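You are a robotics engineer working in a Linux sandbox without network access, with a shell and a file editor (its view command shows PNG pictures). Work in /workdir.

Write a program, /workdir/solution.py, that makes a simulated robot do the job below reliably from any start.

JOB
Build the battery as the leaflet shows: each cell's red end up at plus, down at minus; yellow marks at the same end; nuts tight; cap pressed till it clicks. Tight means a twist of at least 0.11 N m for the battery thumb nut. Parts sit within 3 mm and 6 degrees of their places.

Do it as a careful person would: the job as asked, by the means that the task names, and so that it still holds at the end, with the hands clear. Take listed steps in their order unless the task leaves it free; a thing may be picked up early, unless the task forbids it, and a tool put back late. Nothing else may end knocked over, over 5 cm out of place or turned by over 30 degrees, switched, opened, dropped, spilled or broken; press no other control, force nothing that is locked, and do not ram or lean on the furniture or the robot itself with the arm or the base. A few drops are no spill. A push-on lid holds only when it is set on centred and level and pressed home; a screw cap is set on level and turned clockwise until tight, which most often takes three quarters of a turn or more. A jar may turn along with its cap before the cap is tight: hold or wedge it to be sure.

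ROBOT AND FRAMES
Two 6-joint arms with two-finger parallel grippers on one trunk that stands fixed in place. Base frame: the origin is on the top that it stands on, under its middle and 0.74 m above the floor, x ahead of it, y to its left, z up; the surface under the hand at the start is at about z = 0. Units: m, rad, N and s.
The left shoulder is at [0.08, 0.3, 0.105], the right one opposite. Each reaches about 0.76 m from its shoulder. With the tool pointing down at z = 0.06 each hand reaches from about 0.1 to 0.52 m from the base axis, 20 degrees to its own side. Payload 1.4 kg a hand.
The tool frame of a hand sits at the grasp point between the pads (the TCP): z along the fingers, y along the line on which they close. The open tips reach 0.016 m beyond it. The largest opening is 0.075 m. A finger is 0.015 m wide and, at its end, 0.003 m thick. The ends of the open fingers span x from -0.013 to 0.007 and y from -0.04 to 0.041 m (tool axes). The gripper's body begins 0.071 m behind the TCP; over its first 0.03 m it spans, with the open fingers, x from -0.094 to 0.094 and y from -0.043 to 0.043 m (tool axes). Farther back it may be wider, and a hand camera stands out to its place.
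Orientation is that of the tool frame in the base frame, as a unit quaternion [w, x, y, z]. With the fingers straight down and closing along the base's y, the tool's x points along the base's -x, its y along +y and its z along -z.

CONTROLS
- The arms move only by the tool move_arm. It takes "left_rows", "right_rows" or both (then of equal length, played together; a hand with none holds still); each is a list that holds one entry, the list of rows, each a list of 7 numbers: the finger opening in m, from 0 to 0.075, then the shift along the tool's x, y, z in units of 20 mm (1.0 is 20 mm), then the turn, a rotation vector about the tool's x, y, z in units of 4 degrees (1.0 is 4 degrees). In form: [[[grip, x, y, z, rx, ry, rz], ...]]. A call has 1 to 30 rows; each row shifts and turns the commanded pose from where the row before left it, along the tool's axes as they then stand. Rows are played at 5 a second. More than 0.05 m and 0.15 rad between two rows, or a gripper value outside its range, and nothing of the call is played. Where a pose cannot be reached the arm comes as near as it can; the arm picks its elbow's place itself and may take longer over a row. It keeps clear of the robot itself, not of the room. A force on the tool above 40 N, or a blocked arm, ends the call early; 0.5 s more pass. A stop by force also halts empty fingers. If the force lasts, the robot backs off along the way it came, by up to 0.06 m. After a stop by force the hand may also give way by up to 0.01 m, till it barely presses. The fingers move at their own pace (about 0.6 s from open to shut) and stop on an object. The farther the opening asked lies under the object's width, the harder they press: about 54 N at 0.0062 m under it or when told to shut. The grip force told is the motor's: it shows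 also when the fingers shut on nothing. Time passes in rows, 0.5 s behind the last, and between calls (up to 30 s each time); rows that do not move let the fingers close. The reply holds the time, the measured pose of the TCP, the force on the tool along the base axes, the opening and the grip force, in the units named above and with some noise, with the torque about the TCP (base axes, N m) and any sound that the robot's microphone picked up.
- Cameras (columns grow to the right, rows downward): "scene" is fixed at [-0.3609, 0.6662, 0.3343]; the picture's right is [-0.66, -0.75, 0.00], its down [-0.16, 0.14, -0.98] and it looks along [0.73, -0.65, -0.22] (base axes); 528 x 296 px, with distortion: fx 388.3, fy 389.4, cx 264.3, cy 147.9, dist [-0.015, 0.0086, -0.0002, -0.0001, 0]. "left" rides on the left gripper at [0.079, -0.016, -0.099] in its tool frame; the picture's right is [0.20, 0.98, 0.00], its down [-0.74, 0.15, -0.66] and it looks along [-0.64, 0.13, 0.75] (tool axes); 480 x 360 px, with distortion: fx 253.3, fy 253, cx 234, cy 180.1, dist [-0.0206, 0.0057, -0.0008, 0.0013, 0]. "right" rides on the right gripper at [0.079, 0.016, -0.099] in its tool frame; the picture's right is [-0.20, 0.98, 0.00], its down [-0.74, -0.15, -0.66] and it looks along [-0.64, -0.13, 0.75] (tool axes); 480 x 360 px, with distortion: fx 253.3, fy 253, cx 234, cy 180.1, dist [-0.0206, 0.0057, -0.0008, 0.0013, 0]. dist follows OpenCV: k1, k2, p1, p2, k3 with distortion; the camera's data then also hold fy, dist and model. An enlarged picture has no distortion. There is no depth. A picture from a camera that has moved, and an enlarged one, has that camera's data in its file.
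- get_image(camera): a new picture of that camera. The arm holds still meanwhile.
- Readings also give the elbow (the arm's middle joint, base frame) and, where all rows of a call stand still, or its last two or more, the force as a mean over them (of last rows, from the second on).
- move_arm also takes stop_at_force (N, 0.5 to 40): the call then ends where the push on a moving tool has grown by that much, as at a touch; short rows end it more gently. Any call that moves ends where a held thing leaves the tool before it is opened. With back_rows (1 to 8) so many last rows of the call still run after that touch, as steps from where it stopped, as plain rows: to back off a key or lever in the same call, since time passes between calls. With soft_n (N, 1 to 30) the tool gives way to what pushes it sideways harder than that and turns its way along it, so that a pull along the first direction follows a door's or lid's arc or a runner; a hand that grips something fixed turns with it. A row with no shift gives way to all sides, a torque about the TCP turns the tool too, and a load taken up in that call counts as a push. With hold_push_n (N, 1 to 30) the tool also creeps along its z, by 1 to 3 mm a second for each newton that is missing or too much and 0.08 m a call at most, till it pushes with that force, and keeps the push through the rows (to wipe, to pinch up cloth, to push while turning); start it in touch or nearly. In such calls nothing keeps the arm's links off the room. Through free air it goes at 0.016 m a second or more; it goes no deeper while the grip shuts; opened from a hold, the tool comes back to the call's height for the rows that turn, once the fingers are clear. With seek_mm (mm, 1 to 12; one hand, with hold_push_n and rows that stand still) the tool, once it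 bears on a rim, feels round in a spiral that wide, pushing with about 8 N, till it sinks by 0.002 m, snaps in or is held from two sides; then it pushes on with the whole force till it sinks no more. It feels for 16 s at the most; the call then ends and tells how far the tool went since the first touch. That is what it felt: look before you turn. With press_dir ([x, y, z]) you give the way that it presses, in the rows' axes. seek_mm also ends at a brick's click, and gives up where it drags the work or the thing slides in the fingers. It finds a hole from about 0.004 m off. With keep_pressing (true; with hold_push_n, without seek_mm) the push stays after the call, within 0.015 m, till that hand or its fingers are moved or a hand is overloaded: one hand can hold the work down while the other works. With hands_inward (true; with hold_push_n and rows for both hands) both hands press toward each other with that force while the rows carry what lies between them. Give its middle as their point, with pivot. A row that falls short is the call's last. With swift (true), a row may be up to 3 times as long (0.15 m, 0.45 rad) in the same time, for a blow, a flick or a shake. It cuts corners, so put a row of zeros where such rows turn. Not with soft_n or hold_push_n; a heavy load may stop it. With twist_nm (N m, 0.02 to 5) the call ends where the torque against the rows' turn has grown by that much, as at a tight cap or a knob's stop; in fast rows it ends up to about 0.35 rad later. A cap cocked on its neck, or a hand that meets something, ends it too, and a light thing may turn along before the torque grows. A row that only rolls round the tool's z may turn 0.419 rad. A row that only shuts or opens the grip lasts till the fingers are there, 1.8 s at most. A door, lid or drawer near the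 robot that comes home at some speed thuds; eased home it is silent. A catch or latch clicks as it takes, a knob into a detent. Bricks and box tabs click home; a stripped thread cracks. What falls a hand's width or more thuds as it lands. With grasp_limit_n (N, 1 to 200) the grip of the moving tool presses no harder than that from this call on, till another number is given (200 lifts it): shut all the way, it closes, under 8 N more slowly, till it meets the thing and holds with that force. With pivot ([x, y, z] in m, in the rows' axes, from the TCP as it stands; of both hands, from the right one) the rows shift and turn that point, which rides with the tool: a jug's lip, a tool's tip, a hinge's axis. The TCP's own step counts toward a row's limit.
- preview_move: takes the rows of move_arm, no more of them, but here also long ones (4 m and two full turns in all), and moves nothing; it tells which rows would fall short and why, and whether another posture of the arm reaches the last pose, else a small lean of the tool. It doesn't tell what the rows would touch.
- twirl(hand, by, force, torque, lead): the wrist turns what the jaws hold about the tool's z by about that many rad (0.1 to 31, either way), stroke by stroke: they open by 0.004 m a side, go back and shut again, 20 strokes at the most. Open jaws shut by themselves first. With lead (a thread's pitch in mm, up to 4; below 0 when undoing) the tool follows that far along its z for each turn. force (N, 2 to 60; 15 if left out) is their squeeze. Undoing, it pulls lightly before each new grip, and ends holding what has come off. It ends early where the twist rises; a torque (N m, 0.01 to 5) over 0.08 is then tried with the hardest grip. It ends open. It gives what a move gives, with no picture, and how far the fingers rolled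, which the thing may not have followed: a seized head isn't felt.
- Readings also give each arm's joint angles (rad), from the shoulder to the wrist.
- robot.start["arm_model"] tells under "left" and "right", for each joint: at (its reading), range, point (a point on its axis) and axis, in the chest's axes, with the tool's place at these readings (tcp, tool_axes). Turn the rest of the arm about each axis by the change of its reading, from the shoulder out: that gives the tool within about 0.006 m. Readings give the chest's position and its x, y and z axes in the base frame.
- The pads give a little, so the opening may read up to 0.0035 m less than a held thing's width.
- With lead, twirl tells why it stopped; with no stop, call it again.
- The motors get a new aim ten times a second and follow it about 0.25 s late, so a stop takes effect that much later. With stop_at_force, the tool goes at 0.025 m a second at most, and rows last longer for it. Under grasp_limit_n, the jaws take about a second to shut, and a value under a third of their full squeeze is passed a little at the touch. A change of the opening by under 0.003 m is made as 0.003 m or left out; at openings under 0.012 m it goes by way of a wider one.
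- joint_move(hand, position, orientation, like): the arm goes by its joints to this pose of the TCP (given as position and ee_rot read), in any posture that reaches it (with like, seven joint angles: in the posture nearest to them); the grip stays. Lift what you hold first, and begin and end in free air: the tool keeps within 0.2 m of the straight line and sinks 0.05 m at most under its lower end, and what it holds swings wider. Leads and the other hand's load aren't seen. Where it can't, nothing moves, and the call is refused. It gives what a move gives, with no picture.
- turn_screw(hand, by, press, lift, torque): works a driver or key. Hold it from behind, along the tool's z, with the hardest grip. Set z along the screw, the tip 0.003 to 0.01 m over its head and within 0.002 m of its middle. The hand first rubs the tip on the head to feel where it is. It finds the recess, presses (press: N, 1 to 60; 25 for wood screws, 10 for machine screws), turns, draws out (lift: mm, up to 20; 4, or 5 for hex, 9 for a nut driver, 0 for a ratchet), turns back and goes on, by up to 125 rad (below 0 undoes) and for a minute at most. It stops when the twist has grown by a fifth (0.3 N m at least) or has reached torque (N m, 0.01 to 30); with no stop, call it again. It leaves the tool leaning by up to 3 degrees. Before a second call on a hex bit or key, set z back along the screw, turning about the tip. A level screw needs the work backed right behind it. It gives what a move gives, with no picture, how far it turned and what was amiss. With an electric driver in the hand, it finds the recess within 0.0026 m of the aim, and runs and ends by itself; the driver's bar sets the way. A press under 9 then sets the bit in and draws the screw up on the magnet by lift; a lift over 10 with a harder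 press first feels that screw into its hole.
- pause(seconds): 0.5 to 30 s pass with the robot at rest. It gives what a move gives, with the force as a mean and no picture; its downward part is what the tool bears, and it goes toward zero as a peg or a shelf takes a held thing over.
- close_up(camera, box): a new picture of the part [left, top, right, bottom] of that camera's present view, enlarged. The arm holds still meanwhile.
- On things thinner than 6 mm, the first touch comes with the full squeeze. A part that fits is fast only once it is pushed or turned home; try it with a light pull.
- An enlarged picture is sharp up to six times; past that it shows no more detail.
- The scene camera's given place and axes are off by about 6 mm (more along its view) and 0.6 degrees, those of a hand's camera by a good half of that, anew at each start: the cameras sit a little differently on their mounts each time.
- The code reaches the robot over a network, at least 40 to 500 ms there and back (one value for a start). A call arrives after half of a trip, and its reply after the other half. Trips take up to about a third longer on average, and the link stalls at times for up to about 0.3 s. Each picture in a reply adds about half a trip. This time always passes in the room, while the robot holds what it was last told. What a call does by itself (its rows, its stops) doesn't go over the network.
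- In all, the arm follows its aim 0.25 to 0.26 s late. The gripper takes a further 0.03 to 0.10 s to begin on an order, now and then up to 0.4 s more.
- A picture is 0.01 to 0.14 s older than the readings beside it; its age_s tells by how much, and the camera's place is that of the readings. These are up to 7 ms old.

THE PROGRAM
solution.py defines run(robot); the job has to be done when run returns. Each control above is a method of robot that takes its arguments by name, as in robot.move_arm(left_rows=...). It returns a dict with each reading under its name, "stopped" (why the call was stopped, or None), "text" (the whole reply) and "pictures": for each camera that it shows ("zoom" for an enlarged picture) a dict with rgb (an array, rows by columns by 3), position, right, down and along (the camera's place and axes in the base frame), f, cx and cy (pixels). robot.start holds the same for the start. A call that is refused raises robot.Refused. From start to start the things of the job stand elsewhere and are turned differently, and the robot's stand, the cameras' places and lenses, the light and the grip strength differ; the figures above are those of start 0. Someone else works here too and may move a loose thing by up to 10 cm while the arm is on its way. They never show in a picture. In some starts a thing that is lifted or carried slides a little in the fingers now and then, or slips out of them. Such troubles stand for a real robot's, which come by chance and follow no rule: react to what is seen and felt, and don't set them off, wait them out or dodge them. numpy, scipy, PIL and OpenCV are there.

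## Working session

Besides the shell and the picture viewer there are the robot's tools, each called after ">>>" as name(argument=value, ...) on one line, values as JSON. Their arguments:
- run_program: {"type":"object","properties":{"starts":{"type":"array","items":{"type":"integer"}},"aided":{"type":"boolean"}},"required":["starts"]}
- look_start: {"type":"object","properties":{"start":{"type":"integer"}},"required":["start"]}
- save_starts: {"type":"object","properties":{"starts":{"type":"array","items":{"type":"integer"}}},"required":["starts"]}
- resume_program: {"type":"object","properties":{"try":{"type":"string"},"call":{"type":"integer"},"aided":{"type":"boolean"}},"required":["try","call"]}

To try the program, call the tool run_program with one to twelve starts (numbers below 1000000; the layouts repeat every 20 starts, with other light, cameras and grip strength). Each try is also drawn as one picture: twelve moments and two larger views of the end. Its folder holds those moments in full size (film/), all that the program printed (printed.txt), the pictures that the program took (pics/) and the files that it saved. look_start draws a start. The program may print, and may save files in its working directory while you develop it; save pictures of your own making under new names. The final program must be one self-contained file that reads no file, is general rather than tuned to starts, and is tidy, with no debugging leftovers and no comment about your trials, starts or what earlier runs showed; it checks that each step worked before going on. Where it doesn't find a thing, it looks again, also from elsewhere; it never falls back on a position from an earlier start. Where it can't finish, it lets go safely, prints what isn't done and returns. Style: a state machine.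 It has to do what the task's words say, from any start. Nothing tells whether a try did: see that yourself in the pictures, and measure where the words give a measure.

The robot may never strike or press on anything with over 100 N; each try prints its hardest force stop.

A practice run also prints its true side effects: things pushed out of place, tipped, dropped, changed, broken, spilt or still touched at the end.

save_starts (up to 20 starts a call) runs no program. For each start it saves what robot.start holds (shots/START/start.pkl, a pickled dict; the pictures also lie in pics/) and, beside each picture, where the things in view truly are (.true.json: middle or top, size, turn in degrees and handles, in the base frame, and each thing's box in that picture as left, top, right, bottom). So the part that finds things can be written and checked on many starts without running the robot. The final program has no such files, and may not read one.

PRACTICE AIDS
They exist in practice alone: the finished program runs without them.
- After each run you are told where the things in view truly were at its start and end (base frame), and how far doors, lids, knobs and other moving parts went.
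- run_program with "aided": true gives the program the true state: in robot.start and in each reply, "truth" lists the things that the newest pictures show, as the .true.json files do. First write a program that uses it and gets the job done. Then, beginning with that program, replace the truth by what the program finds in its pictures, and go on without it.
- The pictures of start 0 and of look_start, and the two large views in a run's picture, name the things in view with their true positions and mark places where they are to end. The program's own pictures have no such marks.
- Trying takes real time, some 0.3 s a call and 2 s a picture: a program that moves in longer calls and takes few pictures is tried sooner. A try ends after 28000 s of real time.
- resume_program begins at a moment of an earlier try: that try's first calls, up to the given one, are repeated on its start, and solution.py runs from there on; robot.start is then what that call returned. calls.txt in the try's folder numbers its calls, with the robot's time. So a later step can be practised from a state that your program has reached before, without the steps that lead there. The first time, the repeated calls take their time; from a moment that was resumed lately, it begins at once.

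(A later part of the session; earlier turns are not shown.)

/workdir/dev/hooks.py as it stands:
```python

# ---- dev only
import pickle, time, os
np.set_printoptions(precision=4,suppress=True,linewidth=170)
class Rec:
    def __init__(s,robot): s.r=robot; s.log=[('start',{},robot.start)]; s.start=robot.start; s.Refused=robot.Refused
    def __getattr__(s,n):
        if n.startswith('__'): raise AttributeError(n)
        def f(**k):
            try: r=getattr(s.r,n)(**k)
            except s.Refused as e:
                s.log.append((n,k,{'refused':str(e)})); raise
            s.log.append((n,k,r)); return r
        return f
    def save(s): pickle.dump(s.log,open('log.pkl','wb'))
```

```bash
cd /workdir && ls -la . src dev tmp runs && cat build.sh
```

```text
.:
total 76
drwxr-xr-x 10 agent agent  4096 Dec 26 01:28 .
drwxr-xr-x 22 root  root   4096 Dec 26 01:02 ..
drwxr-xr-x  2 agent agent  4096 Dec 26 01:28 __pycache__
-rwxr-xr-x  1 agent agent   282 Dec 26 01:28 build.sh
drwxr-xr-x  2 agent agent  4096 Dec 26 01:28 dev
drwxr-xr-x  2 agent agent  4096 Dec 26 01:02 pics
drwxr-xr-x 15 agent agent  4096 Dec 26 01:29 runs
drwxr-xr-x 22 agent agent  4096 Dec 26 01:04 shots
-rw-r--r--  1 agent agent 27606 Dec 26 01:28 solution.py
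drwxr-xr-x  2 agent agent  4096 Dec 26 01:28 src
drwxr-xr-x  3 agent agent  4096 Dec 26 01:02 start0
drwxr-xr-x  2 agent agent  4096 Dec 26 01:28 tmp

dev:
total 72
drwxr-xr-x  2 agent agent  4096 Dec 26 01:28 .
drwxr-xr-x 10 agent agent  4096 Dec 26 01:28 ..
-rw-r--r--  1 agent agent  4361 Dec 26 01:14 base.py
-rw-r--r--  1 agent agent  1070 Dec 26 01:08 e1.py
-rw-r--r--  1 agent agent  2144 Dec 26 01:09 e2.py
-rw-r--r--  1 agent agent  1948 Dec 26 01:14 e3.py
-rw-r--r--  1 agent agent   610 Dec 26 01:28 e4.py
-rw-r--r--  1 agent agent  5179 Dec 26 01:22 fit.py
-rw-r--r--  1 agent agent   585 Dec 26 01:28 hooks.py
-rw-r--r--  1 agent agent 26411 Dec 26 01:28 sol.py

runs:
total 60
drwxr-xr-x 15 agent agent 4096 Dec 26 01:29 .
drwxr-xr-x 10 agent agent 4096 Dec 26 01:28 ..
drwxr-xr-x  3 agent agent 4096 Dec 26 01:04 002_start1
drwxr-xr-x  4 agent agent 4096 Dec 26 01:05 003_start2
drwxr-xr-x  4 agent agent 4096 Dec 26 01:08 004_start5
drwxr-xr-x  4 agent agent 4096 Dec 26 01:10 005_start5
drwxr-xr-x  4 agent agent 4096 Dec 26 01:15 006_start25
drwxr-xr-x  4 agent agent 4096 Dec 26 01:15 006_start45
drwxr-xr-x  4 agent agent 4096 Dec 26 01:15 006_start5
drwxr-xr-x  4 agent agent 4096 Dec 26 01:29 007_start16
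drwxr-xr-x  4 agent agent 4096 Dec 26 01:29 007_start18
drwxr-xr-x  4 agent agent 4096 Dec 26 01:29 007_start19
drwxr-xr-x  4 agent agent 4096 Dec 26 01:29 007_start4
drwxr-xr-x  4 agent agent 4096 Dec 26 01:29 007_start7
drwxr-xr-x  4 agent agent 4096 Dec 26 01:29 007_start9

src:
total 44
drwxr-xr-x  2 agent agent  4096 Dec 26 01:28 .
drwxr-xr-x 10 agent agent  4096 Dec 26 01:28 ..
-rw-r--r--  1 agent agent  2911 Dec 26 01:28 s1_geom.py
-rw-r--r--  1 agent agent 13341 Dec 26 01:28 s2_shapes.py
-rw-r--r--  1 agent agent   235 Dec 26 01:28 s3_vision.py
-rw-r--r--  1 agent agent  9924 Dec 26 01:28 s4_arm.py

tmp:
total 21988
drwxr-xr-x  2 agent agent    4096 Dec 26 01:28 .
drwxr-xr-x 10 agent agent    4096 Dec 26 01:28 ..
-rw-r--r--  1 agent agent 1604995 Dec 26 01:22 a.png
-rw-r--r--  1 agent agent 1879525 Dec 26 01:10 b.png
-rw-r--r--  1 agent agent    1368 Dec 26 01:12 c1.pkl
-rw-r--r--  1 agent agent    2159 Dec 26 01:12 c1.py
-rw-r--r--  1 agent agent    2035 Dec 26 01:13 c2.py
-rw-r--r--  1 agent agent    1007 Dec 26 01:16 c3.py
-rw-r--r--  1 agent agent 4851272 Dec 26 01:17 c4.pkl
-rw-r--r--  1 agent agent    2526 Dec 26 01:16 c4.py
-rw-r--r--  1 agent agent    1763 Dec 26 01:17 c5.py
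-rw-r--r--  1 agent agent     720 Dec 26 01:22 c6.py
-rw-r--r--  1 agent agent 2740331 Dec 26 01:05 left0.png
-rw-r--r--  1 agent agent 1842378 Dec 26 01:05 left1.png
-rw-r--r--  1 agent agent     642 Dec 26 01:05 m.py
-rw-r--r--  1 agent agent    1254 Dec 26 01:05 mont.py
-rw-r--r--  1 agent agent 2777880 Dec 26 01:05 right0.png
-rw-r--r--  1 agent agent 1841302 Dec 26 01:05 right1.png
-rw-r--r--  1 agent agent 2947381 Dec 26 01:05 scene0.png
-rw-r--r--  1 agent agent 1940111 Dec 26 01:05 scene1.png
-rw-r--r--  1 agent agent     770 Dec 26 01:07 t1.py
-rw-r--r--  1 agent agent     651 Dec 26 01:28 t2.py
-rw-r--r--  1 agent agent   17779 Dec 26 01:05 truth.txt
#!/bin/bash
# build.sh            -> tidy solution ; build.sh extra.py ... -> with dev hooks and extras
cd /workdir
cat src/s*.py > dev/sol.py
if [ $# -eq 0 ]; then cp dev/sol.py solution.py; else cat dev/sol.py dev/hooks.py "$@" > solution.py; fi
python3 -m py_compile solution.py
```

```bash
cd /workdir && cat src/s1_geom.py src/s2_shapes.py src/s3_vision.py
```

```text
"""Builds the six-cell battery as its leaflet shows.

The hand cameras find the parts by fitting their shapes to the pictures, and the arms are
calibrated on the cradle.  A state machine then takes the leaflet's steps one by one: find the
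part, take it (passing it between the hands where reach or its way up demands), set it in,
check the result.  Lengths are in metres, except in the tables of shapes, which use mm.
"""
import math

import cv2
import numpy as np
from scipy.spatial import ConvexHull
from scipy.spatial.transform import Rotation

MM = 1e-3
DEG = math.pi / 180
EX, EY, EZ = np.eye(3)


class Setback(Exception):
    """A step did not go as planned; the state machine looks again and retries."""


# ---------------------------------------------------------------------------------------------
# Poses, as 4 x 4 matrices

def frame(place=(0, 0, 0), turn=(0, 0, 0)):
    """Pose from a place and a rotation vector, or many poses from arrays of them."""
    place, turn = np.broadcast_arrays(np.asarray(place, float), np.asarray(turn, float))
    pose = np.zeros(place.shape[:-1] + (4, 4))
    matrices = Rotation.from_rotvec(turn.reshape(-1, 3).copy()).as_matrix()
    pose[..., :3, :3] = matrices.reshape(place.shape + (3,))
    pose[..., :3, 3] = place
    pose[..., 3, 3] = 1
    return pose


def frame_of_axes(x, y, z, place):
    pose = frame(place)
    left, _, right = np.linalg.svd(np.column_stack([x, y, z]))
    pose[:3, :3] = left @ right
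    return pose


def spin(angles, axis=EZ):
    return frame(turn=np.multiply.outer(angles, axis))


def inverse(pose):
    return np.linalg.inv(pose)


def apply(pose, points):
    """Points of a frame in its parent's axes; a stack of poses gives a stack of results."""
    points = np.asarray(points, float)
    if points.ndim == 1:
        return pose[..., :3, :3] @ points + pose[..., :3, 3]
    return points @ np.swapaxes(pose[..., :3, :3], -1, -2) + pose[..., None, :3, 3]


def turn_of(pose):
    return Rotation.from_matrix(pose[..., :3, :3]).as_rotvec()


def change(start, end):
    """Shift and turn that lead from one pose to another, in the first one's axes."""
    step = inverse(start) @ end
    return np.r_[step[:3, 3], turn_of(step)]


def nudged(pose, step):
    return pose @ frame(step[:3], step[3:6])


def shifted(pose, offset):
    """The pose moved along the base axes."""
    return frame(offset) @ pose


def length(vectors):
    return np.linalg.norm(vectors, axis=-1)


def unit(vectors):
    return vectors / (length(vectors)[..., None] + 1e-12)


def heading(pose):
    return math.atan2(pose[1, 0], pose[0, 0])


def lean(pose):
    """Angle between a pose's z and the vertical."""
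    return math.acos(np.clip(pose[2, 2], -1, 1))


def spread(shift_mm, turn_deg):
    """Standard deviations of a pose along and about its own axes."""
    return np.r_[np.ones(3) * shift_mm * MM, np.ones(3) * turn_deg * DEG]


# ---------------------------------------------------------------------------------------------
# Shapes of the things and of the hand

COLOURS = {
    'red': (200, 55, 50), 'green': (48, 130, 58), 'orange': (190, 98, 36), 'copper': (130, 72, 34),
    'yellow': (215, 168, 45), 'board': (30, 88, 52), 'blue': (50, 86, 168), 'table': (66, 112, 88),
    'beige': (145, 135, 113), 'white': (225, 225, 218), 'paper': (200, 196, 184),
    'steel': (175, 175, 172), 'grey': (120, 123, 128), 'shade': (85, 87, 90),
    'slate': (76, 78, 81), 'rod': (74, 78, 76), 'finger': (48, 48, 47), 'dark': (22, 22, 22)}
COLOUR_INDEX = {name: index for index, name in enumerate(COLOURS)}


class Solid:
    """Upright prism over a rounded rectangle; a very thin one is a mark on a face."""

    def __init__(self, colour, size, radius, z, at=(0, 0), fillet=0.0, edges=True):
        self.colour = COLOUR_INDEX[colour]
        self.half = np.r_[size, z[1] - z[0]] * MM / 2
        self.centre = np.r_[at, (z[0] + z[1]) / 2] * MM
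        self.radius, self.fillet, self.edges = radius * MM, fillet * MM, edges
        self.is_mark = z[1] - z[0] < 0.2
        self.reach = length(self.half)
        angles = np.linspace(0, 2 * math.pi, 32 if radius else 4, endpoint=False)
        normals = np.c_[np.cos(angles), np.sin(angles), 0 * angles]
        offsets = np.abs(normals[:, :2]) @ (self.half[:2] - self.radius) + self.radius
        self.normals = np.r_[normals, [EZ, -EZ]]
        self.offsets = np.r_[offsets, self.half[2], self.half[2]] + self.normals @ self.centre
        self.rim, self.outward = self.outline(int(np.clip(1.2 * sum(size), 20, 120)))

    def outline(self, count):
        """Evenly spaced points round the prism at mid height, with their outward normals."""
        quarter = np.linspace(0, math.pi / 2, 13)
        angles = np.concatenate([quarter + k * math.pi / 2 for k in range(4)] + [[2 * math.pi]])
        signs = np.repeat([[1, 1], [-1, 1], [-1, -1], [1, -1], [1, 1]], [13, 13, 13, 13, 1], axis=0)
        path = signs * (self.half[:2] - self.radius) + self.radius * np.c_[np.cos(angles), np.sin(angles)]
        run = np.r_[0, np.cumsum(length(np.diff(path, axis=0)) + 1e-9)]
        stations = (np.arange(count) + 0.5) / count * run[-1]
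        x, y, angle = (np.interp(stations, run, values) for values in (*path.T, angles))
        return np.c_[x, y, 0 * x] + self.centre, np.c_[np.cos(angle), np.sin(angle), 0 * x]

    def distance(self, points):
        """Signed distance of points from the surface."""
        over = np.abs(points - self.centre) - self.half
        flat = over[..., :2] + self.radius
        side = length(np.maximum(flat, 0)) + np.minimum(flat.max(-1), 0) - self.radius
        return (np.hypot(np.maximum(side, 0), np.maximum(over[..., 2], 0))
                + np.minimum(np.maximum(side, over[..., 2]), 0))

    def skin(self, pitch):
        """Points on the faces, with their normals."""
        steps = [((np.arange(n) + 0.5) / n * 2 - 1) * half for half in self.half
                 for n in [max(1, round(2 * half / pitch))]]
        rim, outward = self.outline(max(8, int(4 * self.half[:2].sum() / pitch)))
        grid = np.array([(x, y, 0) for x in steps[0] for y in steps[1]]) + self.centre
        grid = grid[self.distance(grid) < 0]
        points, normals = [grid + self.half[2] * EZ], [np.tile(EZ, (len(grid), 1))]
        if not self.is_mark:
            points += [grid - self.half[2] * EZ] + [rim + z * EZ for z in steps[2]]
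            normals += [-normals[0]] + [outward] * len(steps[2])
        return np.vstack(points), np.vstack(normals)

    def contour(self, eye):
        """Points on the edges as seen from the eye, and directions leading out across them."""
        facing = (self.outward * (eye - self.rim)).sum(1)
        along = np.cross(EZ, self.outward)
        points, across = [], []
        for up in (1,) if self.is_mark else (1, -1):
            cap_seen = up * (eye[2] - self.centre[2]) > self.half[2]
            loop = self.rim + up * self.half[2] * EZ
            corner = self.outward + up * EZ
            out = unit(np.cross(along, loop - eye))
            out *= np.sign((out * corner).sum(1))[:, None]
            keep = (facing > 0) != cap_seen
            if self.is_mark or self.colour == COLOUR_INDEX['steel'] and cap_seen:
                keep = np.full(len(loop), cap_seen)
                out *= np.sign((out * self.outward).sum(1))[:, None]
            points.append((loop + self.fillet * (out - corner))[keep])
            across.append(out[keep])
        if not self.is_mark:
            count = int(np.clip(self.half[2] / MM, 2, 30))
            heights = ((np.arange(count) + 0.5) / count * 2 - 1) * (self.half[2] - self.fillet)
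            bearing = math.atan2(*(eye - self.centre)[1::-1])
            for hand in (1, -1):
                out = EX
                for _ in range(3):
                    out = np.array([math.cos(bearing + hand * math.pi / 2),
                                    math.sin(bearing + hand * math.pi / 2), 0])
                    pivot = self.centre + np.sign(out) * (self.half - self.radius) + self.radius * out
                    bearing = math.atan2(*(eye - pivot)[1::-1])
                points.append(pivot + np.outer(heights, EZ))
                across.append(np.tile(out, (count, 1)))
        return np.vstack(points), np.vstack(across)


class Hull:
    """Convex body that only hides what lies behind it."""

    def __init__(self, corners, margin):
        planes = ConvexHull(corners).equations
        self.normals, self.offsets = planes[:, :3], margin - planes[:, 3]
        self.centre = corners.mean(0)
        self.reach = length(corners - self.centre).max() + 2 * margin
        self.colour = COLOUR_INDEX['finger']


def disc(colour, diameter, z, at=(0, 0), **options):
    return Solid(colour, (diameter, diameter), diameter / 2, z, at, **options)


def layer(z, number=1):
    return z, z + 0.02 * number


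class Kind:
    """A sort of thing: its solids, the coloured spots that give it away and how it can lie."""

    def __init__(self, name, solids, anchors, symmetry=1, lies=()):
        self.name, self.solids, self.symmetry = name, solids, symmetry
        self.bulk = [solid for solid in solids if not solid.is_mark]
        self.low = np.min([solid.centre - solid.half for solid in self.bulk], axis=0)
        self.high = np.max([solid.centre + solid.half for solid in self.bulk], axis=0)
        self.middle = (self.low + self.high) / 2
        self.anchors = [(COLOUR_INDEX[colour], np.array(place) * MM, area * MM * MM)
                        for colour, place, area in anchors]
        pitch = length(self.high - self.low) / 28
        rows = []
        for solid in solids:
            points, normals = solid.skin(min(pitch, max(2 * MM, solid.half[:2].min() / 2))
                                         if solid.is_mark else pitch)
            bare = np.all([other.distance(points + 1e-5 * normals) > 0 for other in solids], axis=0)
            rows.append(np.c_[points, normals, np.full(len(points), solid.colour)][bare])
        rows = np.vstack(rows)
        self.skin, self.skin_normals, self.skin_colours = rows[:, :3], rows[:, 3:6], rows[:, 6].astype(int)
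        self.hull = np.vstack([solid.outline(16)[0] + z * EZ for solid in self.bulk
                               for z in np.linspace(-1, 1, 2 + int(solid.half[2] / 0.005)) * solid.half[2]])
        self.rests = [self.resting(frame(turn=np.array(turn) * DEG)) for turn in ((0, 0, 0), *lies)]

    def resting(self, turn):
        """The turned thing with its middle over the origin and its lowest point at z = 0."""
        middle = apply(turn, self.middle)
        return shifted(turn, (-middle[0], -middle[1], -apply(turn, self.hull)[:, 2].min()))


ROD_X, ROD_TOP, CRADLE_TOP = 52, 96, 32
POCKETS = [(0, 12.5), (0, -12.5), (-25, 12.5), (-25, -12.5), (25, 12.5), (25, -12.5)]


def is_plus(pocket):
    """The red rings, as the leaflet has them with the yellow end towards +x."""
    return (pocket[0] == 0) == (pocket[1] > 0)


CRADLE = Kind('cradle', [
    Solid('slate', (82, 58), 3, (3, CRADLE_TOP), fillet=0.5), Solid('slate', (124, 58), 7, (0, 3)),
    disc('yellow', 15, (3, 19.3), (ROD_X, 0), fillet=0.4), disc('slate', 15, (3, 19.3), (-ROD_X, 0)),
    *[disc('rod', 4, (19.3, 84), (x, 0)) for x in (ROD_X, -ROD_X)],
    *[disc('white', 4.05, (84, 94), (x, 0)) for x in (ROD_X, -ROD_X)],
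    *[disc('white', 2.4, (94, ROD_TOP), (x, 0), edges=False) for x in (ROD_X, -ROD_X)],
    *[disc('red' if is_plus(at) else 'white', 25.1, layer(CRADLE_TOP), at) for at in POCKETS],
    *[disc('dark', 21.6, layer(CRADLE_TOP, 2), at, edges=False) for at in POCKETS]],
    anchors=[('red', (0, 12.5, CRADLE_TOP), 120), ('yellow', (ROD_X, 0, 14), 250)])
CELL = Kind('cell', [
    disc('green', 21, (0, 60), fillet=0.5), disc('red', 21, (60, 69.3), fillet=0.5),
    disc('steel', 9, (69.3, 70), edges=False)],
    anchors=[('red', (0, 0, 67), 330), ('green', (0, 0, 30), 900)], symmetry=0,
    lies=[(0, 90, 0), (180, 0, 0)])
HOLDER = Kind('top holder', [
    Solid('grey', (124, 58), 9, (0, 14), fillet=0.8),
    *[disc('yellow', 10, layer(14), (47, y)) for y in (17, -17)],
    *[disc('dark', 4.5, layer(14), (x, 0)) for x in (ROD_X, -ROD_X)],
    *[Solid('shade', (39.2, 12.2), 0, layer(14), (-12.5, y)) for y in (12.5, -12.5)],
    Solid('shade', (17.2, 43.2), 0, layer(14), (22, 0))],
    anchors=[('yellow', (47, 17, 14), 78)])
BAR = Kind('link bar', [
    Solid('orange', (26, 11), 1, (2, 10), fillet=1), Solid('copper', (38, 11), 0.5, (0, 2), fillet=0.4)],
    anchors=[('orange', (0, 0, 6), 380)], symmetry=2, lies=[(90, 0, 0), (180, 0, 0)])
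BLOCK = Kind('terminal block', [
    Solid('yellow', (8, 16), 1.2, (10, 22), fillet=0.6), Solid('board', (16, 42), 0.8, (0, 10), fillet=0.6),
    *[disc('steel', 5.4, layer(10), (0, y), edges=False) for y in (15, -15)]],
    anchors=[('yellow', (0, 0, 17), 200)], symmetry=2, lies=[(0, 90, 0)])
COVER = Kind('cover', [
    Solid('blue', (124, 58), 9, (0, 10), fillet=0.8), Solid('dark', (10, 17), 0, layer(10), (22, 0)),
    *[disc('dark', 4.5, layer(10), (x, 0)) for x in (ROD_X, -ROD_X)]],
    anchors=[('blue', (0, 0, 8), 7000)])
NUT = Kind('thumb nut', [disc('steel', 16.7, (0, 12)), disc('dark', 4, layer(12))],
           anchors=[('steel', (0, 0, 10), 230)], symmetry=0, lies=[(0, 90, 0)])
CAP = Kind('dust cap', [Solid('red', (14, 22), 2, (0, 13), fillet=1)],
           anchors=[('red', (0, 0, 6.5), 380)], symmetry=2, lies=[(0, 90, 0), (90, 0, 0)])
KIT_TRAY = Kind('kit tray', [
    Solid('beige', (260, 220), 10, (0, 4)),
    *[Solid('beige', (244, 3.5), 0, (4, 10), (0, y)) for y in (108.2, -108.2)],
    *[Solid('beige', (3.5, 204), 0, (4, 10), (x, 0)) for x in (128.2, -128.2)],
    *[disc('beige', 6, (4, 10), (x, y), edges=False) for x in (125, -125) for y in (105, -105)]],
    anchors=[], symmetry=2)
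CELL_TRAY = Kind('cell tray', [Solid('beige', (190, 150), 10, (0, 10)),
                               Solid('beige', (150, 100), 10, (10, 20), edges=False)], anchors=[], symmetry=2)
LEAFLET = Kind('leaflet', [Solid('paper', (325, 420), 0, (-150, 0), (162.5, 0))], anchors=[])
LEAFLET_SLOPE = 54.5 * DEG
TRAY_FLOOR = 4 * MM


class Thing:
    def __init__(self, kind, pose):
        self.kind, self.pose = kind, pose

    @property
    def middle(self):
        return apply(self.pose, self.kind.middle)

    def distance(self, points):
        local = apply(inverse(self.pose), points)
        return np.min([solid.distance(local) for solid in self.kind.bulk], axis=0)


# A finger by height: the tool's z, its back and front edge in x, and its thickness.
FINGER = np.array([(16, -6, 7, 3), (7, -13, 7, 4.6), (-13, -32, 7, 7), (-33, -55, 7, 13),
                   (-55, -100, 7, 21)]) * MM
TIP_Z = FINGER[0, 0]
FULL_GAP = 0.075


def hand_hulls(gap):
    """The fingers and the gripper's body, as they hide things from the hand's camera."""
    hulls = []
    for hand in (1, -1):
        levels = [[(x, hand * (gap / 2 + y), z) for x in (back, front) for y in (0, thickness)]
                  for z, back, front, thickness in FINGER]
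        hulls += [Hull(np.vstack(levels[i:j]), 0.7 * MM) for i, j in ((0, 3), (2, 5))]
    body = [(x, y, z) for x in (-0.105, 0.008) for y in (-0.065, 0.065) for z in (-0.054, -0.095)]
    return hulls + [Hull(np.array(body), 2 * MM)]


def hand_spheres(gap):
    """Spheres (x, y, z, radius) that fill the hand and its camera."""
    spheres = []
    for z in np.r_[14.5:0:-3.5, -2:-20:-5, -24:-55:-9] * MM:
        back, front, thickness = (np.interp(-z, -FINGER[:, 0], FINGER[:, k]) for k in (1, 2, 3))
        radius = thickness / 2
        for x in np.linspace(back + radius, front - radius, 2 + int((front - back) / (1.5 * thickness))):
            spheres += [(x, hand * (gap / 2 + radius), z, radius) for hand in (1, -1)]
    spheres += [(x, y, z, 0.011) for x in np.linspace(-0.096, -0.002, 7)
                for y in np.linspace(-0.038, 0.038, 6) for z in (-0.066, -0.088)]
    spheres += [(x, y, -0.111, 0.02) for x, y in ((0.082, 0.014), (0.082, -0.014), (0.045, 0), (0.01, 0))]
    return np.array(spheres)


HAND_BULK = np.array([(-0.002, 0, -0.005, 0.025), (-0.025, 0, -0.065, 0.062), (-0.075, 0, -0.075, 0.058),
                      (0.08, 0, -0.11, 0.035), (0.025, 0, -0.115, 0.03)])


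# ---------------------------------------------------------------------------------------------
# Pictures

def camera_pose(picture):
    return frame_of_axes(picture['right'], picture['down'], picture['along'], picture['position'])
```

```bash
cd /workdir && cat src/s4_arm.py dev/hooks.py dev/e4.py
```

```text
# ---------------------------------------------------------------------------------------------
# The arms: kinematics, calibration and plain moves

JOINTS = [0, 1, 3, 4, 5, 6]
LINK_MASSES = np.array([1.47, 0.98, 0.47, 0.4, 0.7])
ROW_UNITS = np.r_[[0.02] * 3, [4 * DEG] * 3]

# What the calibration estimates for each arm, and how far each value is expected from zero.
OFFSETS, FLEX, PLAY, BASE, MOUNT = slice(0, 6), slice(6, 12), slice(12, 18), slice(18, 24), slice(24, 30)
ERROR_SPREAD = np.r_[[1.5 * DEG] * 6, np.array([0.001, 0.2, 0.4, 0.4, 0.4, 0.001]) * DEG,
                     np.array([0.1, 0.03, 0.05, 0.05, 0.05, 0.05]) * DEG, spread(3, 1), spread(4, 0.5)]
PLAY_WIDTH = 0.15 * DEG


class Arm:
    """One arm.  Its poses are true ones: the readings with the calibrated errors taken out."""

    def __init__(self, link, side):
        self.link, self.side = link, side
        start = link.reading
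        model, chest = start['arm_model'][side], np.array(start['chest position'])
        self.rest = np.array(model['at'])[JOINTS]
        self.limits = np.array(model['range'])[JOINTS]
        self.points = np.array(model['point'])[JOINTS] + chest
        self.axes = unit(np.array(model['axis'])[JOINTS])
        self.tool = frame_of_axes(*model['tool_axes'], np.array(model['tcp']) + chest)
        tool, self.upright_points, axes = (a[0] for a in self.chain([0, 0, 0, 0, math.pi / 2, 0]))
        self.signs = np.sign([axes[0, 2], axes[4, 0], axes[5, 2]])
        self.wrist = np.r_[self.upright_points[5, :2], self.upright_points[4, 2]] - tool[:3, 3]
        self.wrist_length = self.upright_points[4, 2] - self.upright_points[3, 2]
        self.foot = self.points[0] * (1, 1, 0)
        self.inward = -np.sign(self.foot[1])
        picture = start['pictures'][side]
        self.lens = picture['f'], np.array([picture['cx'], picture['cy']]), picture['rgb'].shape[1::-1]
        self.mount = inverse(self.read_pose) @ camera_pose(picture)
        self.errors = np.zeros(len(ERROR_SPREAD))
        self.tint = np.zeros(2)
        self.command, self.grip = self.read_pose, FULL_GAP
        self.trailing = self.joints
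        self.held = self.hold = None

    @property
    def read_pose(self):
        w, x, y, z = self.link.reading[self.side + '_ee_rot']
        return frame(self.link.reading[self.side + '_position'], Rotation.from_quat([x, y, z, w]).as_rotvec())

    @property
    def joints(self):
        return np.array(self.link.reading[self.side + '_joint angles'])[JOINTS]

    @property
    def gap(self):
        return self.link.reading[self.side + '_finger_gap']

    @property
    def slack(self):
        """Where each joint stands in its play, from -1 to 1."""
        return (self.joints - self.trailing) / PLAY_WIDTH

    @property
    def pose(self):
        return self.error(self.joints, self.slack) @ self.read_pose

    @property
    def camera(self):
        """The camera's pose in the tool frame."""
        return nudged(self.mount, self.errors[MOUNT])

    def note_reading(self):
        self.trailing = np.clip(self.trailing, self.joints - PLAY_WIDTH, self.joints + PLAY_WIDTH)
        if self.held:
            self.held.pose = self.pose @ self.hold

    def chain(self, joints):
        """Tool poses, joint points and joint axes for rows of joint angles."""
        joints = np.atleast_2d(joints)
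        turns = frame(turn=(joints - self.rest)[..., None] * self.axes)
        turns[..., :3, 3] = self.points - (turns[..., :3, :3] @ self.points[..., None])[..., 0]
        pose = np.tile(np.eye(4), (len(joints), 1, 1))
        points, axes = [], []
        for k in range(6):
            points.append(apply(pose, self.points[k]))
            axes.append(pose[:, :3, :3] @ self.axes[k])
            pose = pose @ turns[:, k]
        return pose @ self.tool, np.stack(points, 1), np.stack(axes, 1)

    def nominal_joints(self, poses):
        """Joint angles for read poses, and the angle left to the nearest limit (below 0: no reach)."""
        upright = self.upright_points
        wrist = apply(poses, self.wrist) - self.foot
        swing = np.arctan2(wrist[:, 1], wrist[:, 0])
        turn = (spin(-swing) @ poses)[:, :3, :3]
        pitch = np.arctan2(turn[:, 0, 2], turn[:, 2, 2]) % (2 * math.pi)
        side = -np.arcsin(np.clip(turn[:, 1, 2], -1, 1))
        roll = np.arctan2(turn[:, 1, 0], turn[:, 1, 1])
        out = length(wrist[:, :2]) - self.wrist_length * np.sin(pitch) - (upright[1, 0] - upright[0, 0])
        up = wrist[:, 2] - self.wrist_length * np.cos(pitch) - upright[1, 2]
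        upper, fore = length(upright[2] - upright[1]), upright[3] - upright[2]
        cosine = (out ** 2 + up ** 2 - upper ** 2 - fore @ fore) / (2 * upper * length(fore))
        bend = np.arccos(np.clip(cosine, -1, 1))
        shoulder = np.arctan2(out, up) - np.arctan2(length(fore) * np.sin(bend), upper + length(fore) * cosine)
        elbow = bend - math.atan2(fore[0], fore[2])
        joints = np.c_[self.signs[0] * swing, shoulder, elbow, pitch - shoulder - elbow,
                       math.pi / 2 + self.signs[1] * side, self.signs[2] * roll]
        room = np.minimum(joints - self.limits[:, 0], self.limits[:, 1] - joints).min(1)
        return joints, np.minimum(room, bend - 0.3)

    def error(self, joints, slack=0.0, errors=None):
        """What carries the read tool pose to the true one: joint offsets, sag, play and the stand's lean."""
        errors = self.errors if errors is None else errors
        tool, points, axes = self.chain(joints)
        centres = np.stack([points[:, 1:3].mean(1), points[:, 2:4].mean(1), points[:, 3:5].mean(1),
                            points[:, 5], apply(tool, (-0.044, 0, -0.09))], 1)
        weights = -9.8 * LINK_MASSES * (np.arange(1, 6) >= np.arange(6)[:, None])
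        levers = np.cross(centres[:, None] - points[:, :, None], EZ)
        load = np.einsum('njlk,njk,jl->nj', levers, axes, weights)
        true = self.chain(joints + errors[OFFSETS] + errors[FLEX] * load + errors[PLAY] * slack)[0]
        result = nudged(frame(self.foot), errors[BASE]) @ frame(-self.foot) @ true @ inverse(tool)
        return result if np.ndim(joints) == 2 else result[0]

    def solve(self, poses):
        """Joint angles, room to the limits and the poses to command, for true poses."""
        poses = commands = np.reshape(poses, (-1, 4, 4))
        for _ in range(2):
            commands = inverse(self.error(self.nominal_joints(commands)[0])) @ poses
        return *self.nominal_joints(commands), commands

    def spheres(self, joints):
        """True tool poses, and spheres along the upper arm, forearm and wrist."""
        tool, points, _ = self.chain(joints)
        error = self.error(np.atleast_2d(joints))
        centres = [points[:, a] + t * (points[:, a + 1] - points[:, a])
                   for a, stations in ((1, (0, 0.25, 0.5, 0.75, 1)), (2, (0.25, 0.5, 0.75, 1)), (3, (1,)))
                   for t in stations]
        centres = np.stack(centres + [points[:, 5], apply(tool, self.wrist)], 1)
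        return error @ tool, centres, np.array([0.05] * 5 + [0.045] * 4 + [0.05, 0.04, 0.04])

    def rows_to(self, command, step, turn):
        """Rows that lead the commanded pose straight to another one."""
        way = change(self.command, command)
        count = max(1, math.ceil(length(way[:3]) / step), math.ceil(length(way[3:]) / turn))
        shifts = way[:3] @ frame(turn=np.outer(np.arange(count) / count, way[3:]))[:, :3, :3]
        self.command = command
        return [[self.grip, *(np.r_[shift, way[3:]] / count / ROW_UNITS).tolist()] for shift in shifts]

    def play(self, rows, **options):
        """Plays rows; gives the reason if they were stopped."""
        for first in range(0, len(rows), 30):
            stopped = self.link.call('move_arm', **{self.side + '_rows': [rows[first:first + 30]]}, **options)['stopped']
            if stopped:
                self.command = self.read_pose
                return stopped
        return None

    def still(self, count=1):
        return [[self.grip] + [0.0] * 6] * count

    def follow(self, path):
        """Moves along straight lines in joint space."""
        if length(change(self.command, self.read_pose) / spread(3, 1.5)) > 1:
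            self.command = self.read_pose
        rows = []
        for start, end in zip(path, path[1:]):
            count = 1 + int(np.abs(end - start).max() / 0.02)
            poses = self.chain(np.linspace(start, end, count + 1)[1:])[0]
            for pose, after in zip(poses, [*poses[1:], None]):
                if after is None or np.any(length(change(self.command, after).reshape(2, 3)) > (0.04, 0.145)):
                    rows += self.rows_to(pose, 0.045, 0.148)
            rows += self.still()
        stopped = self.play(rows)
        if stopped:
            raise Setback(f'the {self.side} arm was stopped on its way: {stopped}')

    def glide(self, pose, step=0.015, **options):
        """Moves the tool in a straight line; gives the reason if it was stopped."""
        return self.play(self.rows_to(self.solve(pose)[2][0], step, 0.1), **options)

    def set_grip(self, gap, **options):
        self.grip = float(np.clip(gap, 0, FULL_GAP))
        self.play(self.still(2), **options)


class Link:
    """The robot, with its latest readings."""

    def __init__(self, robot):
        self.robot, self.reading = robot, robot.start
        self.arms = [Arm(self, 'left'), Arm(self, 'right')]

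    def call(self, control, **arguments):
        try:
            reply = getattr(self.robot, control)(**arguments)
        except self.robot.Refused as refusal:
            for arm in self.arms:
                arm.command = arm.read_pose
            raise Setback(f'{control} was refused: {refusal}')
        if 'left_position' in reply:
            self.reading = reply
            for arm in self.arms:
                arm.note_reading()
        return reply



# ---- dev only
import pickle, time, os
np.set_printoptions(precision=4,suppress=True,linewidth=170)
class Rec:
    def __init__(s,robot): s.r=robot; s.log=[('start',{},robot.start)]; s.start=robot.start; s.Refused=robot.Refused
    def __getattr__(s,n):
        if n.startswith('__'): raise AttributeError(n)
        def f(**k):
            try: r=getattr(s.r,n)(**k)
            except s.Refused as e:
                s.log.append((n,k,{'refused':str(e)})); raise
            s.log.append((n,k,r)); return r
        return f
    def save(s): pickle.dump(s.log,open('log.pkl','wb'))
def run(robot):
    robot=Rec(robot); t0=time.time()
    try:
        link=Link(robot)
        for arm in link.arms:
            q=arm.joints; q1=np.array([q[0],-0.5,1.8,1.5,math.pi/2,0]); path=[q,q1]
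            arm.follow(path)
            for a in (35,75):
                q2=q1.copy(); q2[0]=a*DEG; arm.follow([arm.joints,q2])
                link.call('close_up',camera=arm.side,box=[0,0,480,360])
            arm.set_grip(0.05)
            link.call('close_up',camera=arm.side,box=[154,100,314,220])
            arm.follow([arm.joints,np.r_[0.6,q1[1:]]])
    finally: robot.save(); print(time.time()-t0)
```

```bash
cd /workdir && cat tmp/m.py && ls runs/007_start4/pics runs/007_start4 && python3 tmp/m.py tmp/a.png 3 1 runs/007_start4/pics/*zoom*.png runs/007_start16/pics/*zoom*.png && cat dev/base.py | head -70
```

```text
import sys, cv2, numpy as np
# usage: m.py out cols scale files...
out,cols,sc=sys.argv[1],int(sys.argv[2]),float(sys.argv[3])
ims=[]
for f in sys.argv[4:]:
    im=cv2.imread(f)
    im=cv2.resize(im,None,fx=sc,fy=sc,interpolation=cv2.INTER_AREA if sc<1 else cv2.INTER_CUBIC)
    cv2.putText(im,f.split('/')[-1][:-4],(3,12),0,0.45,(0,255,255),1)
    ims.append(im)
h=max(i.shape[0] for i in ims); w=max(i.shape[1] for i in ims)
ims=[cv2.copyMakeBorder(i,0,h-i.shape[0],0,w-i.shape[1],0) for i in ims]
while len(ims)%cols: ims.append(np.zeros_like(ims[0]))
cv2.imwrite(out,np.vstack([np.hstack(ims[r:r+cols]) for r in range(0,len(ims),cols)]))
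runs/007_start4:
calls.txt
film
film.png
log.pkl
pics
printed.txt
solution.py

runs/007_start4/pics:
000_left.json
000_left.png
000_right.json
000_right.png
000_scene.json
000_scene.png
003_zoom.json
003_zoom.png
006_zoom.json
006_zoom.png
008_zoom.json
008_zoom.png
013_zoom.json
013_zoom.png
015_zoom.json
015_zoom.png
018_zoom.json
018_zoom.png
import numpy as np, cv2, pickle, math
from scipy.spatial.transform import Rotation as Rot
def rv(v): return Rot.from_rotvec(v).as_matrix()
def logr(R): return Rot.from_matrix(R).as_rotvec()
def T(R=np.eye(3),p=(0,0,0)):
    M=np.eye(4); M[:3,:3]=R; M[:3,3]=p; return M
def inv(M): return T(M[:3,:3].T,-M[:3,:3].T@M[:3,3])
def q2R(q): return Rot.from_quat([q[1],q[2],q[3],q[0]]).as_matrix()
def R2q(R):
    x,y,z,w=Rot.from_matrix(R).as_quat(); return [float(w),float(x),float(y),float(z)]
def Rz(a): return rv([0,0,a])
DOWN=np.diag([-1.,1,-1])
def pose(r,h): return T(q2R(r[h+'_ee_rot']),r[h+'_position'])
def campose(p): 
    R=np.c_[p['right'],p['down'],p['along']]; u,_,v=np.linalg.svd(R)
    return T(u@v,p['position'])
IDX=[0,1,3,4,5,6]
class Kin:
    def __init__(s,start,h):
        m=start['arm_model'][h]; c=np.array(start['chest position'])
        s.q0=np.array(m['at'])[IDX]; s.lim=np.array(m['range'])[IDX]
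        s.pt=np.array(m['point'])[IDX]+c; ax=np.array(m['axis'])[IDX]; s.ax=ax/np.linalg.norm(ax,axis=1)[:,None]
        u,_,v=np.linalg.svd(np.array(m['tool_axes']).T)
        s.M=T(u@v,np.array(m['tcp'])+c)
    def fk(s,q,full=False):
        M=np.eye(4); P=[];A=[]
        for i in range(6):
            P.append(M[:3,:3]@s.pt[i]+M[:3,3]); A.append(M[:3,:3]@s.ax[i])
            R=cv2.Rodrigues(s.ax[i]*(q[i]-s.q0[i]))[0]; M=M@T(R,s.pt[i]-R@s.pt[i])
        M=M@s.M
        if full:
            P=np.array(P);A=np.array(A)
            return M,np.r_[np.cross(A,M[:3,3]-P).T,A.T],P
        return M
    def ik(s,M,q=None):
        q=s.q0.copy() if q is None else np.array(q,float)
        for _ in range(80):
            F,J,_=s.fk(q,True); e=np.r_[M[:3,3]-F[:3,3],0.2*logr(M[:3,:3]@F[:3,:3].T)]
            if np.linalg.norm(e)<1e-5: break
            J[3:]*=0.2
            d=J.T@np.linalg.solve(J@J.T+1e-4*np.eye(6),e); d*=min(1,0.4/np.abs(d).max())
            q=np.clip(q+d,s.lim[:,0],s.lim[:,1])
        return q,np.linalg.norm(e)
class Rec:
    """records every call"""
    def __init__(s,robot): s.r=robot; s.log=[('start',{},s.slim(robot.start))]; s.start=robot.start; s.Refused=robot.Refused; s.last=robot.start
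    def slim(s,r): return r
    def __getattr__(s,n):
        def f(**k):
            r=getattr(s.r,n)(**k); s.log.append((n,k,r))
            if 'left_position' in r: s.last=r
            return r
        return f
    def save(s): pickle.dump(s.log,open('log.pkl','wb'))
def rows_to(A,B,grip,step=0.02,ang=0.1):
    D=inv(A)@B; w=logr(D[:3,:3]); n=int(max(1,math.ceil(np.linalg.norm(D[:3,3])/step),math.ceil(np.linalg.norm(w)/ang)))
    R=rv(w/n); out=[]; C=np.eye(3)
    for i in range(n):
        out.append([float(grip)]+[float(x) for x in np.r_[C.T@D[:3,3]/n/0.02,w/n/np.radians(4)]]); C=C@R
    return out
def proj(pic,P):
    C=inv(campose(pic)); p=np.atleast_2d(P)@C[:3,:3].T+C[:3,3]
    return np.c_[pic['f']*p[:,0]/p[:,2]+pic['cx'],pic.get('fy',pic['f'])*p[:,1]/p[:,2]+pic['cy']]
def zoom_at(robot,cam,pic,P,w):
    u,v=proj(pic,P)[0]
    H,W=pic['rgb'].shape[:2]; h=w*H/W
    u=np.clip(u,w/2,W-w/2); v=np.clip(v,h/2,H-h/2)
    return robot.close_up(camera=cam,box=[int(u-w/2),int(v-h/2),int(u+w/2),int(v+h/2)])['pictures']['zoom']
np.set_printoptions(precision=4,suppress=True,linewidth=160)
CAM={h:T(np.linalg.svd(R)[0]@np.linalg.svd(R)[2],[0.079,-s*0.016,-0.099]) for h,s in(('left',1),('right',-1)) for R in [np.array([[.202*s,-.738,-.644],[.979,.153*s,.133*s],[0,-.657,.754]])]}
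```

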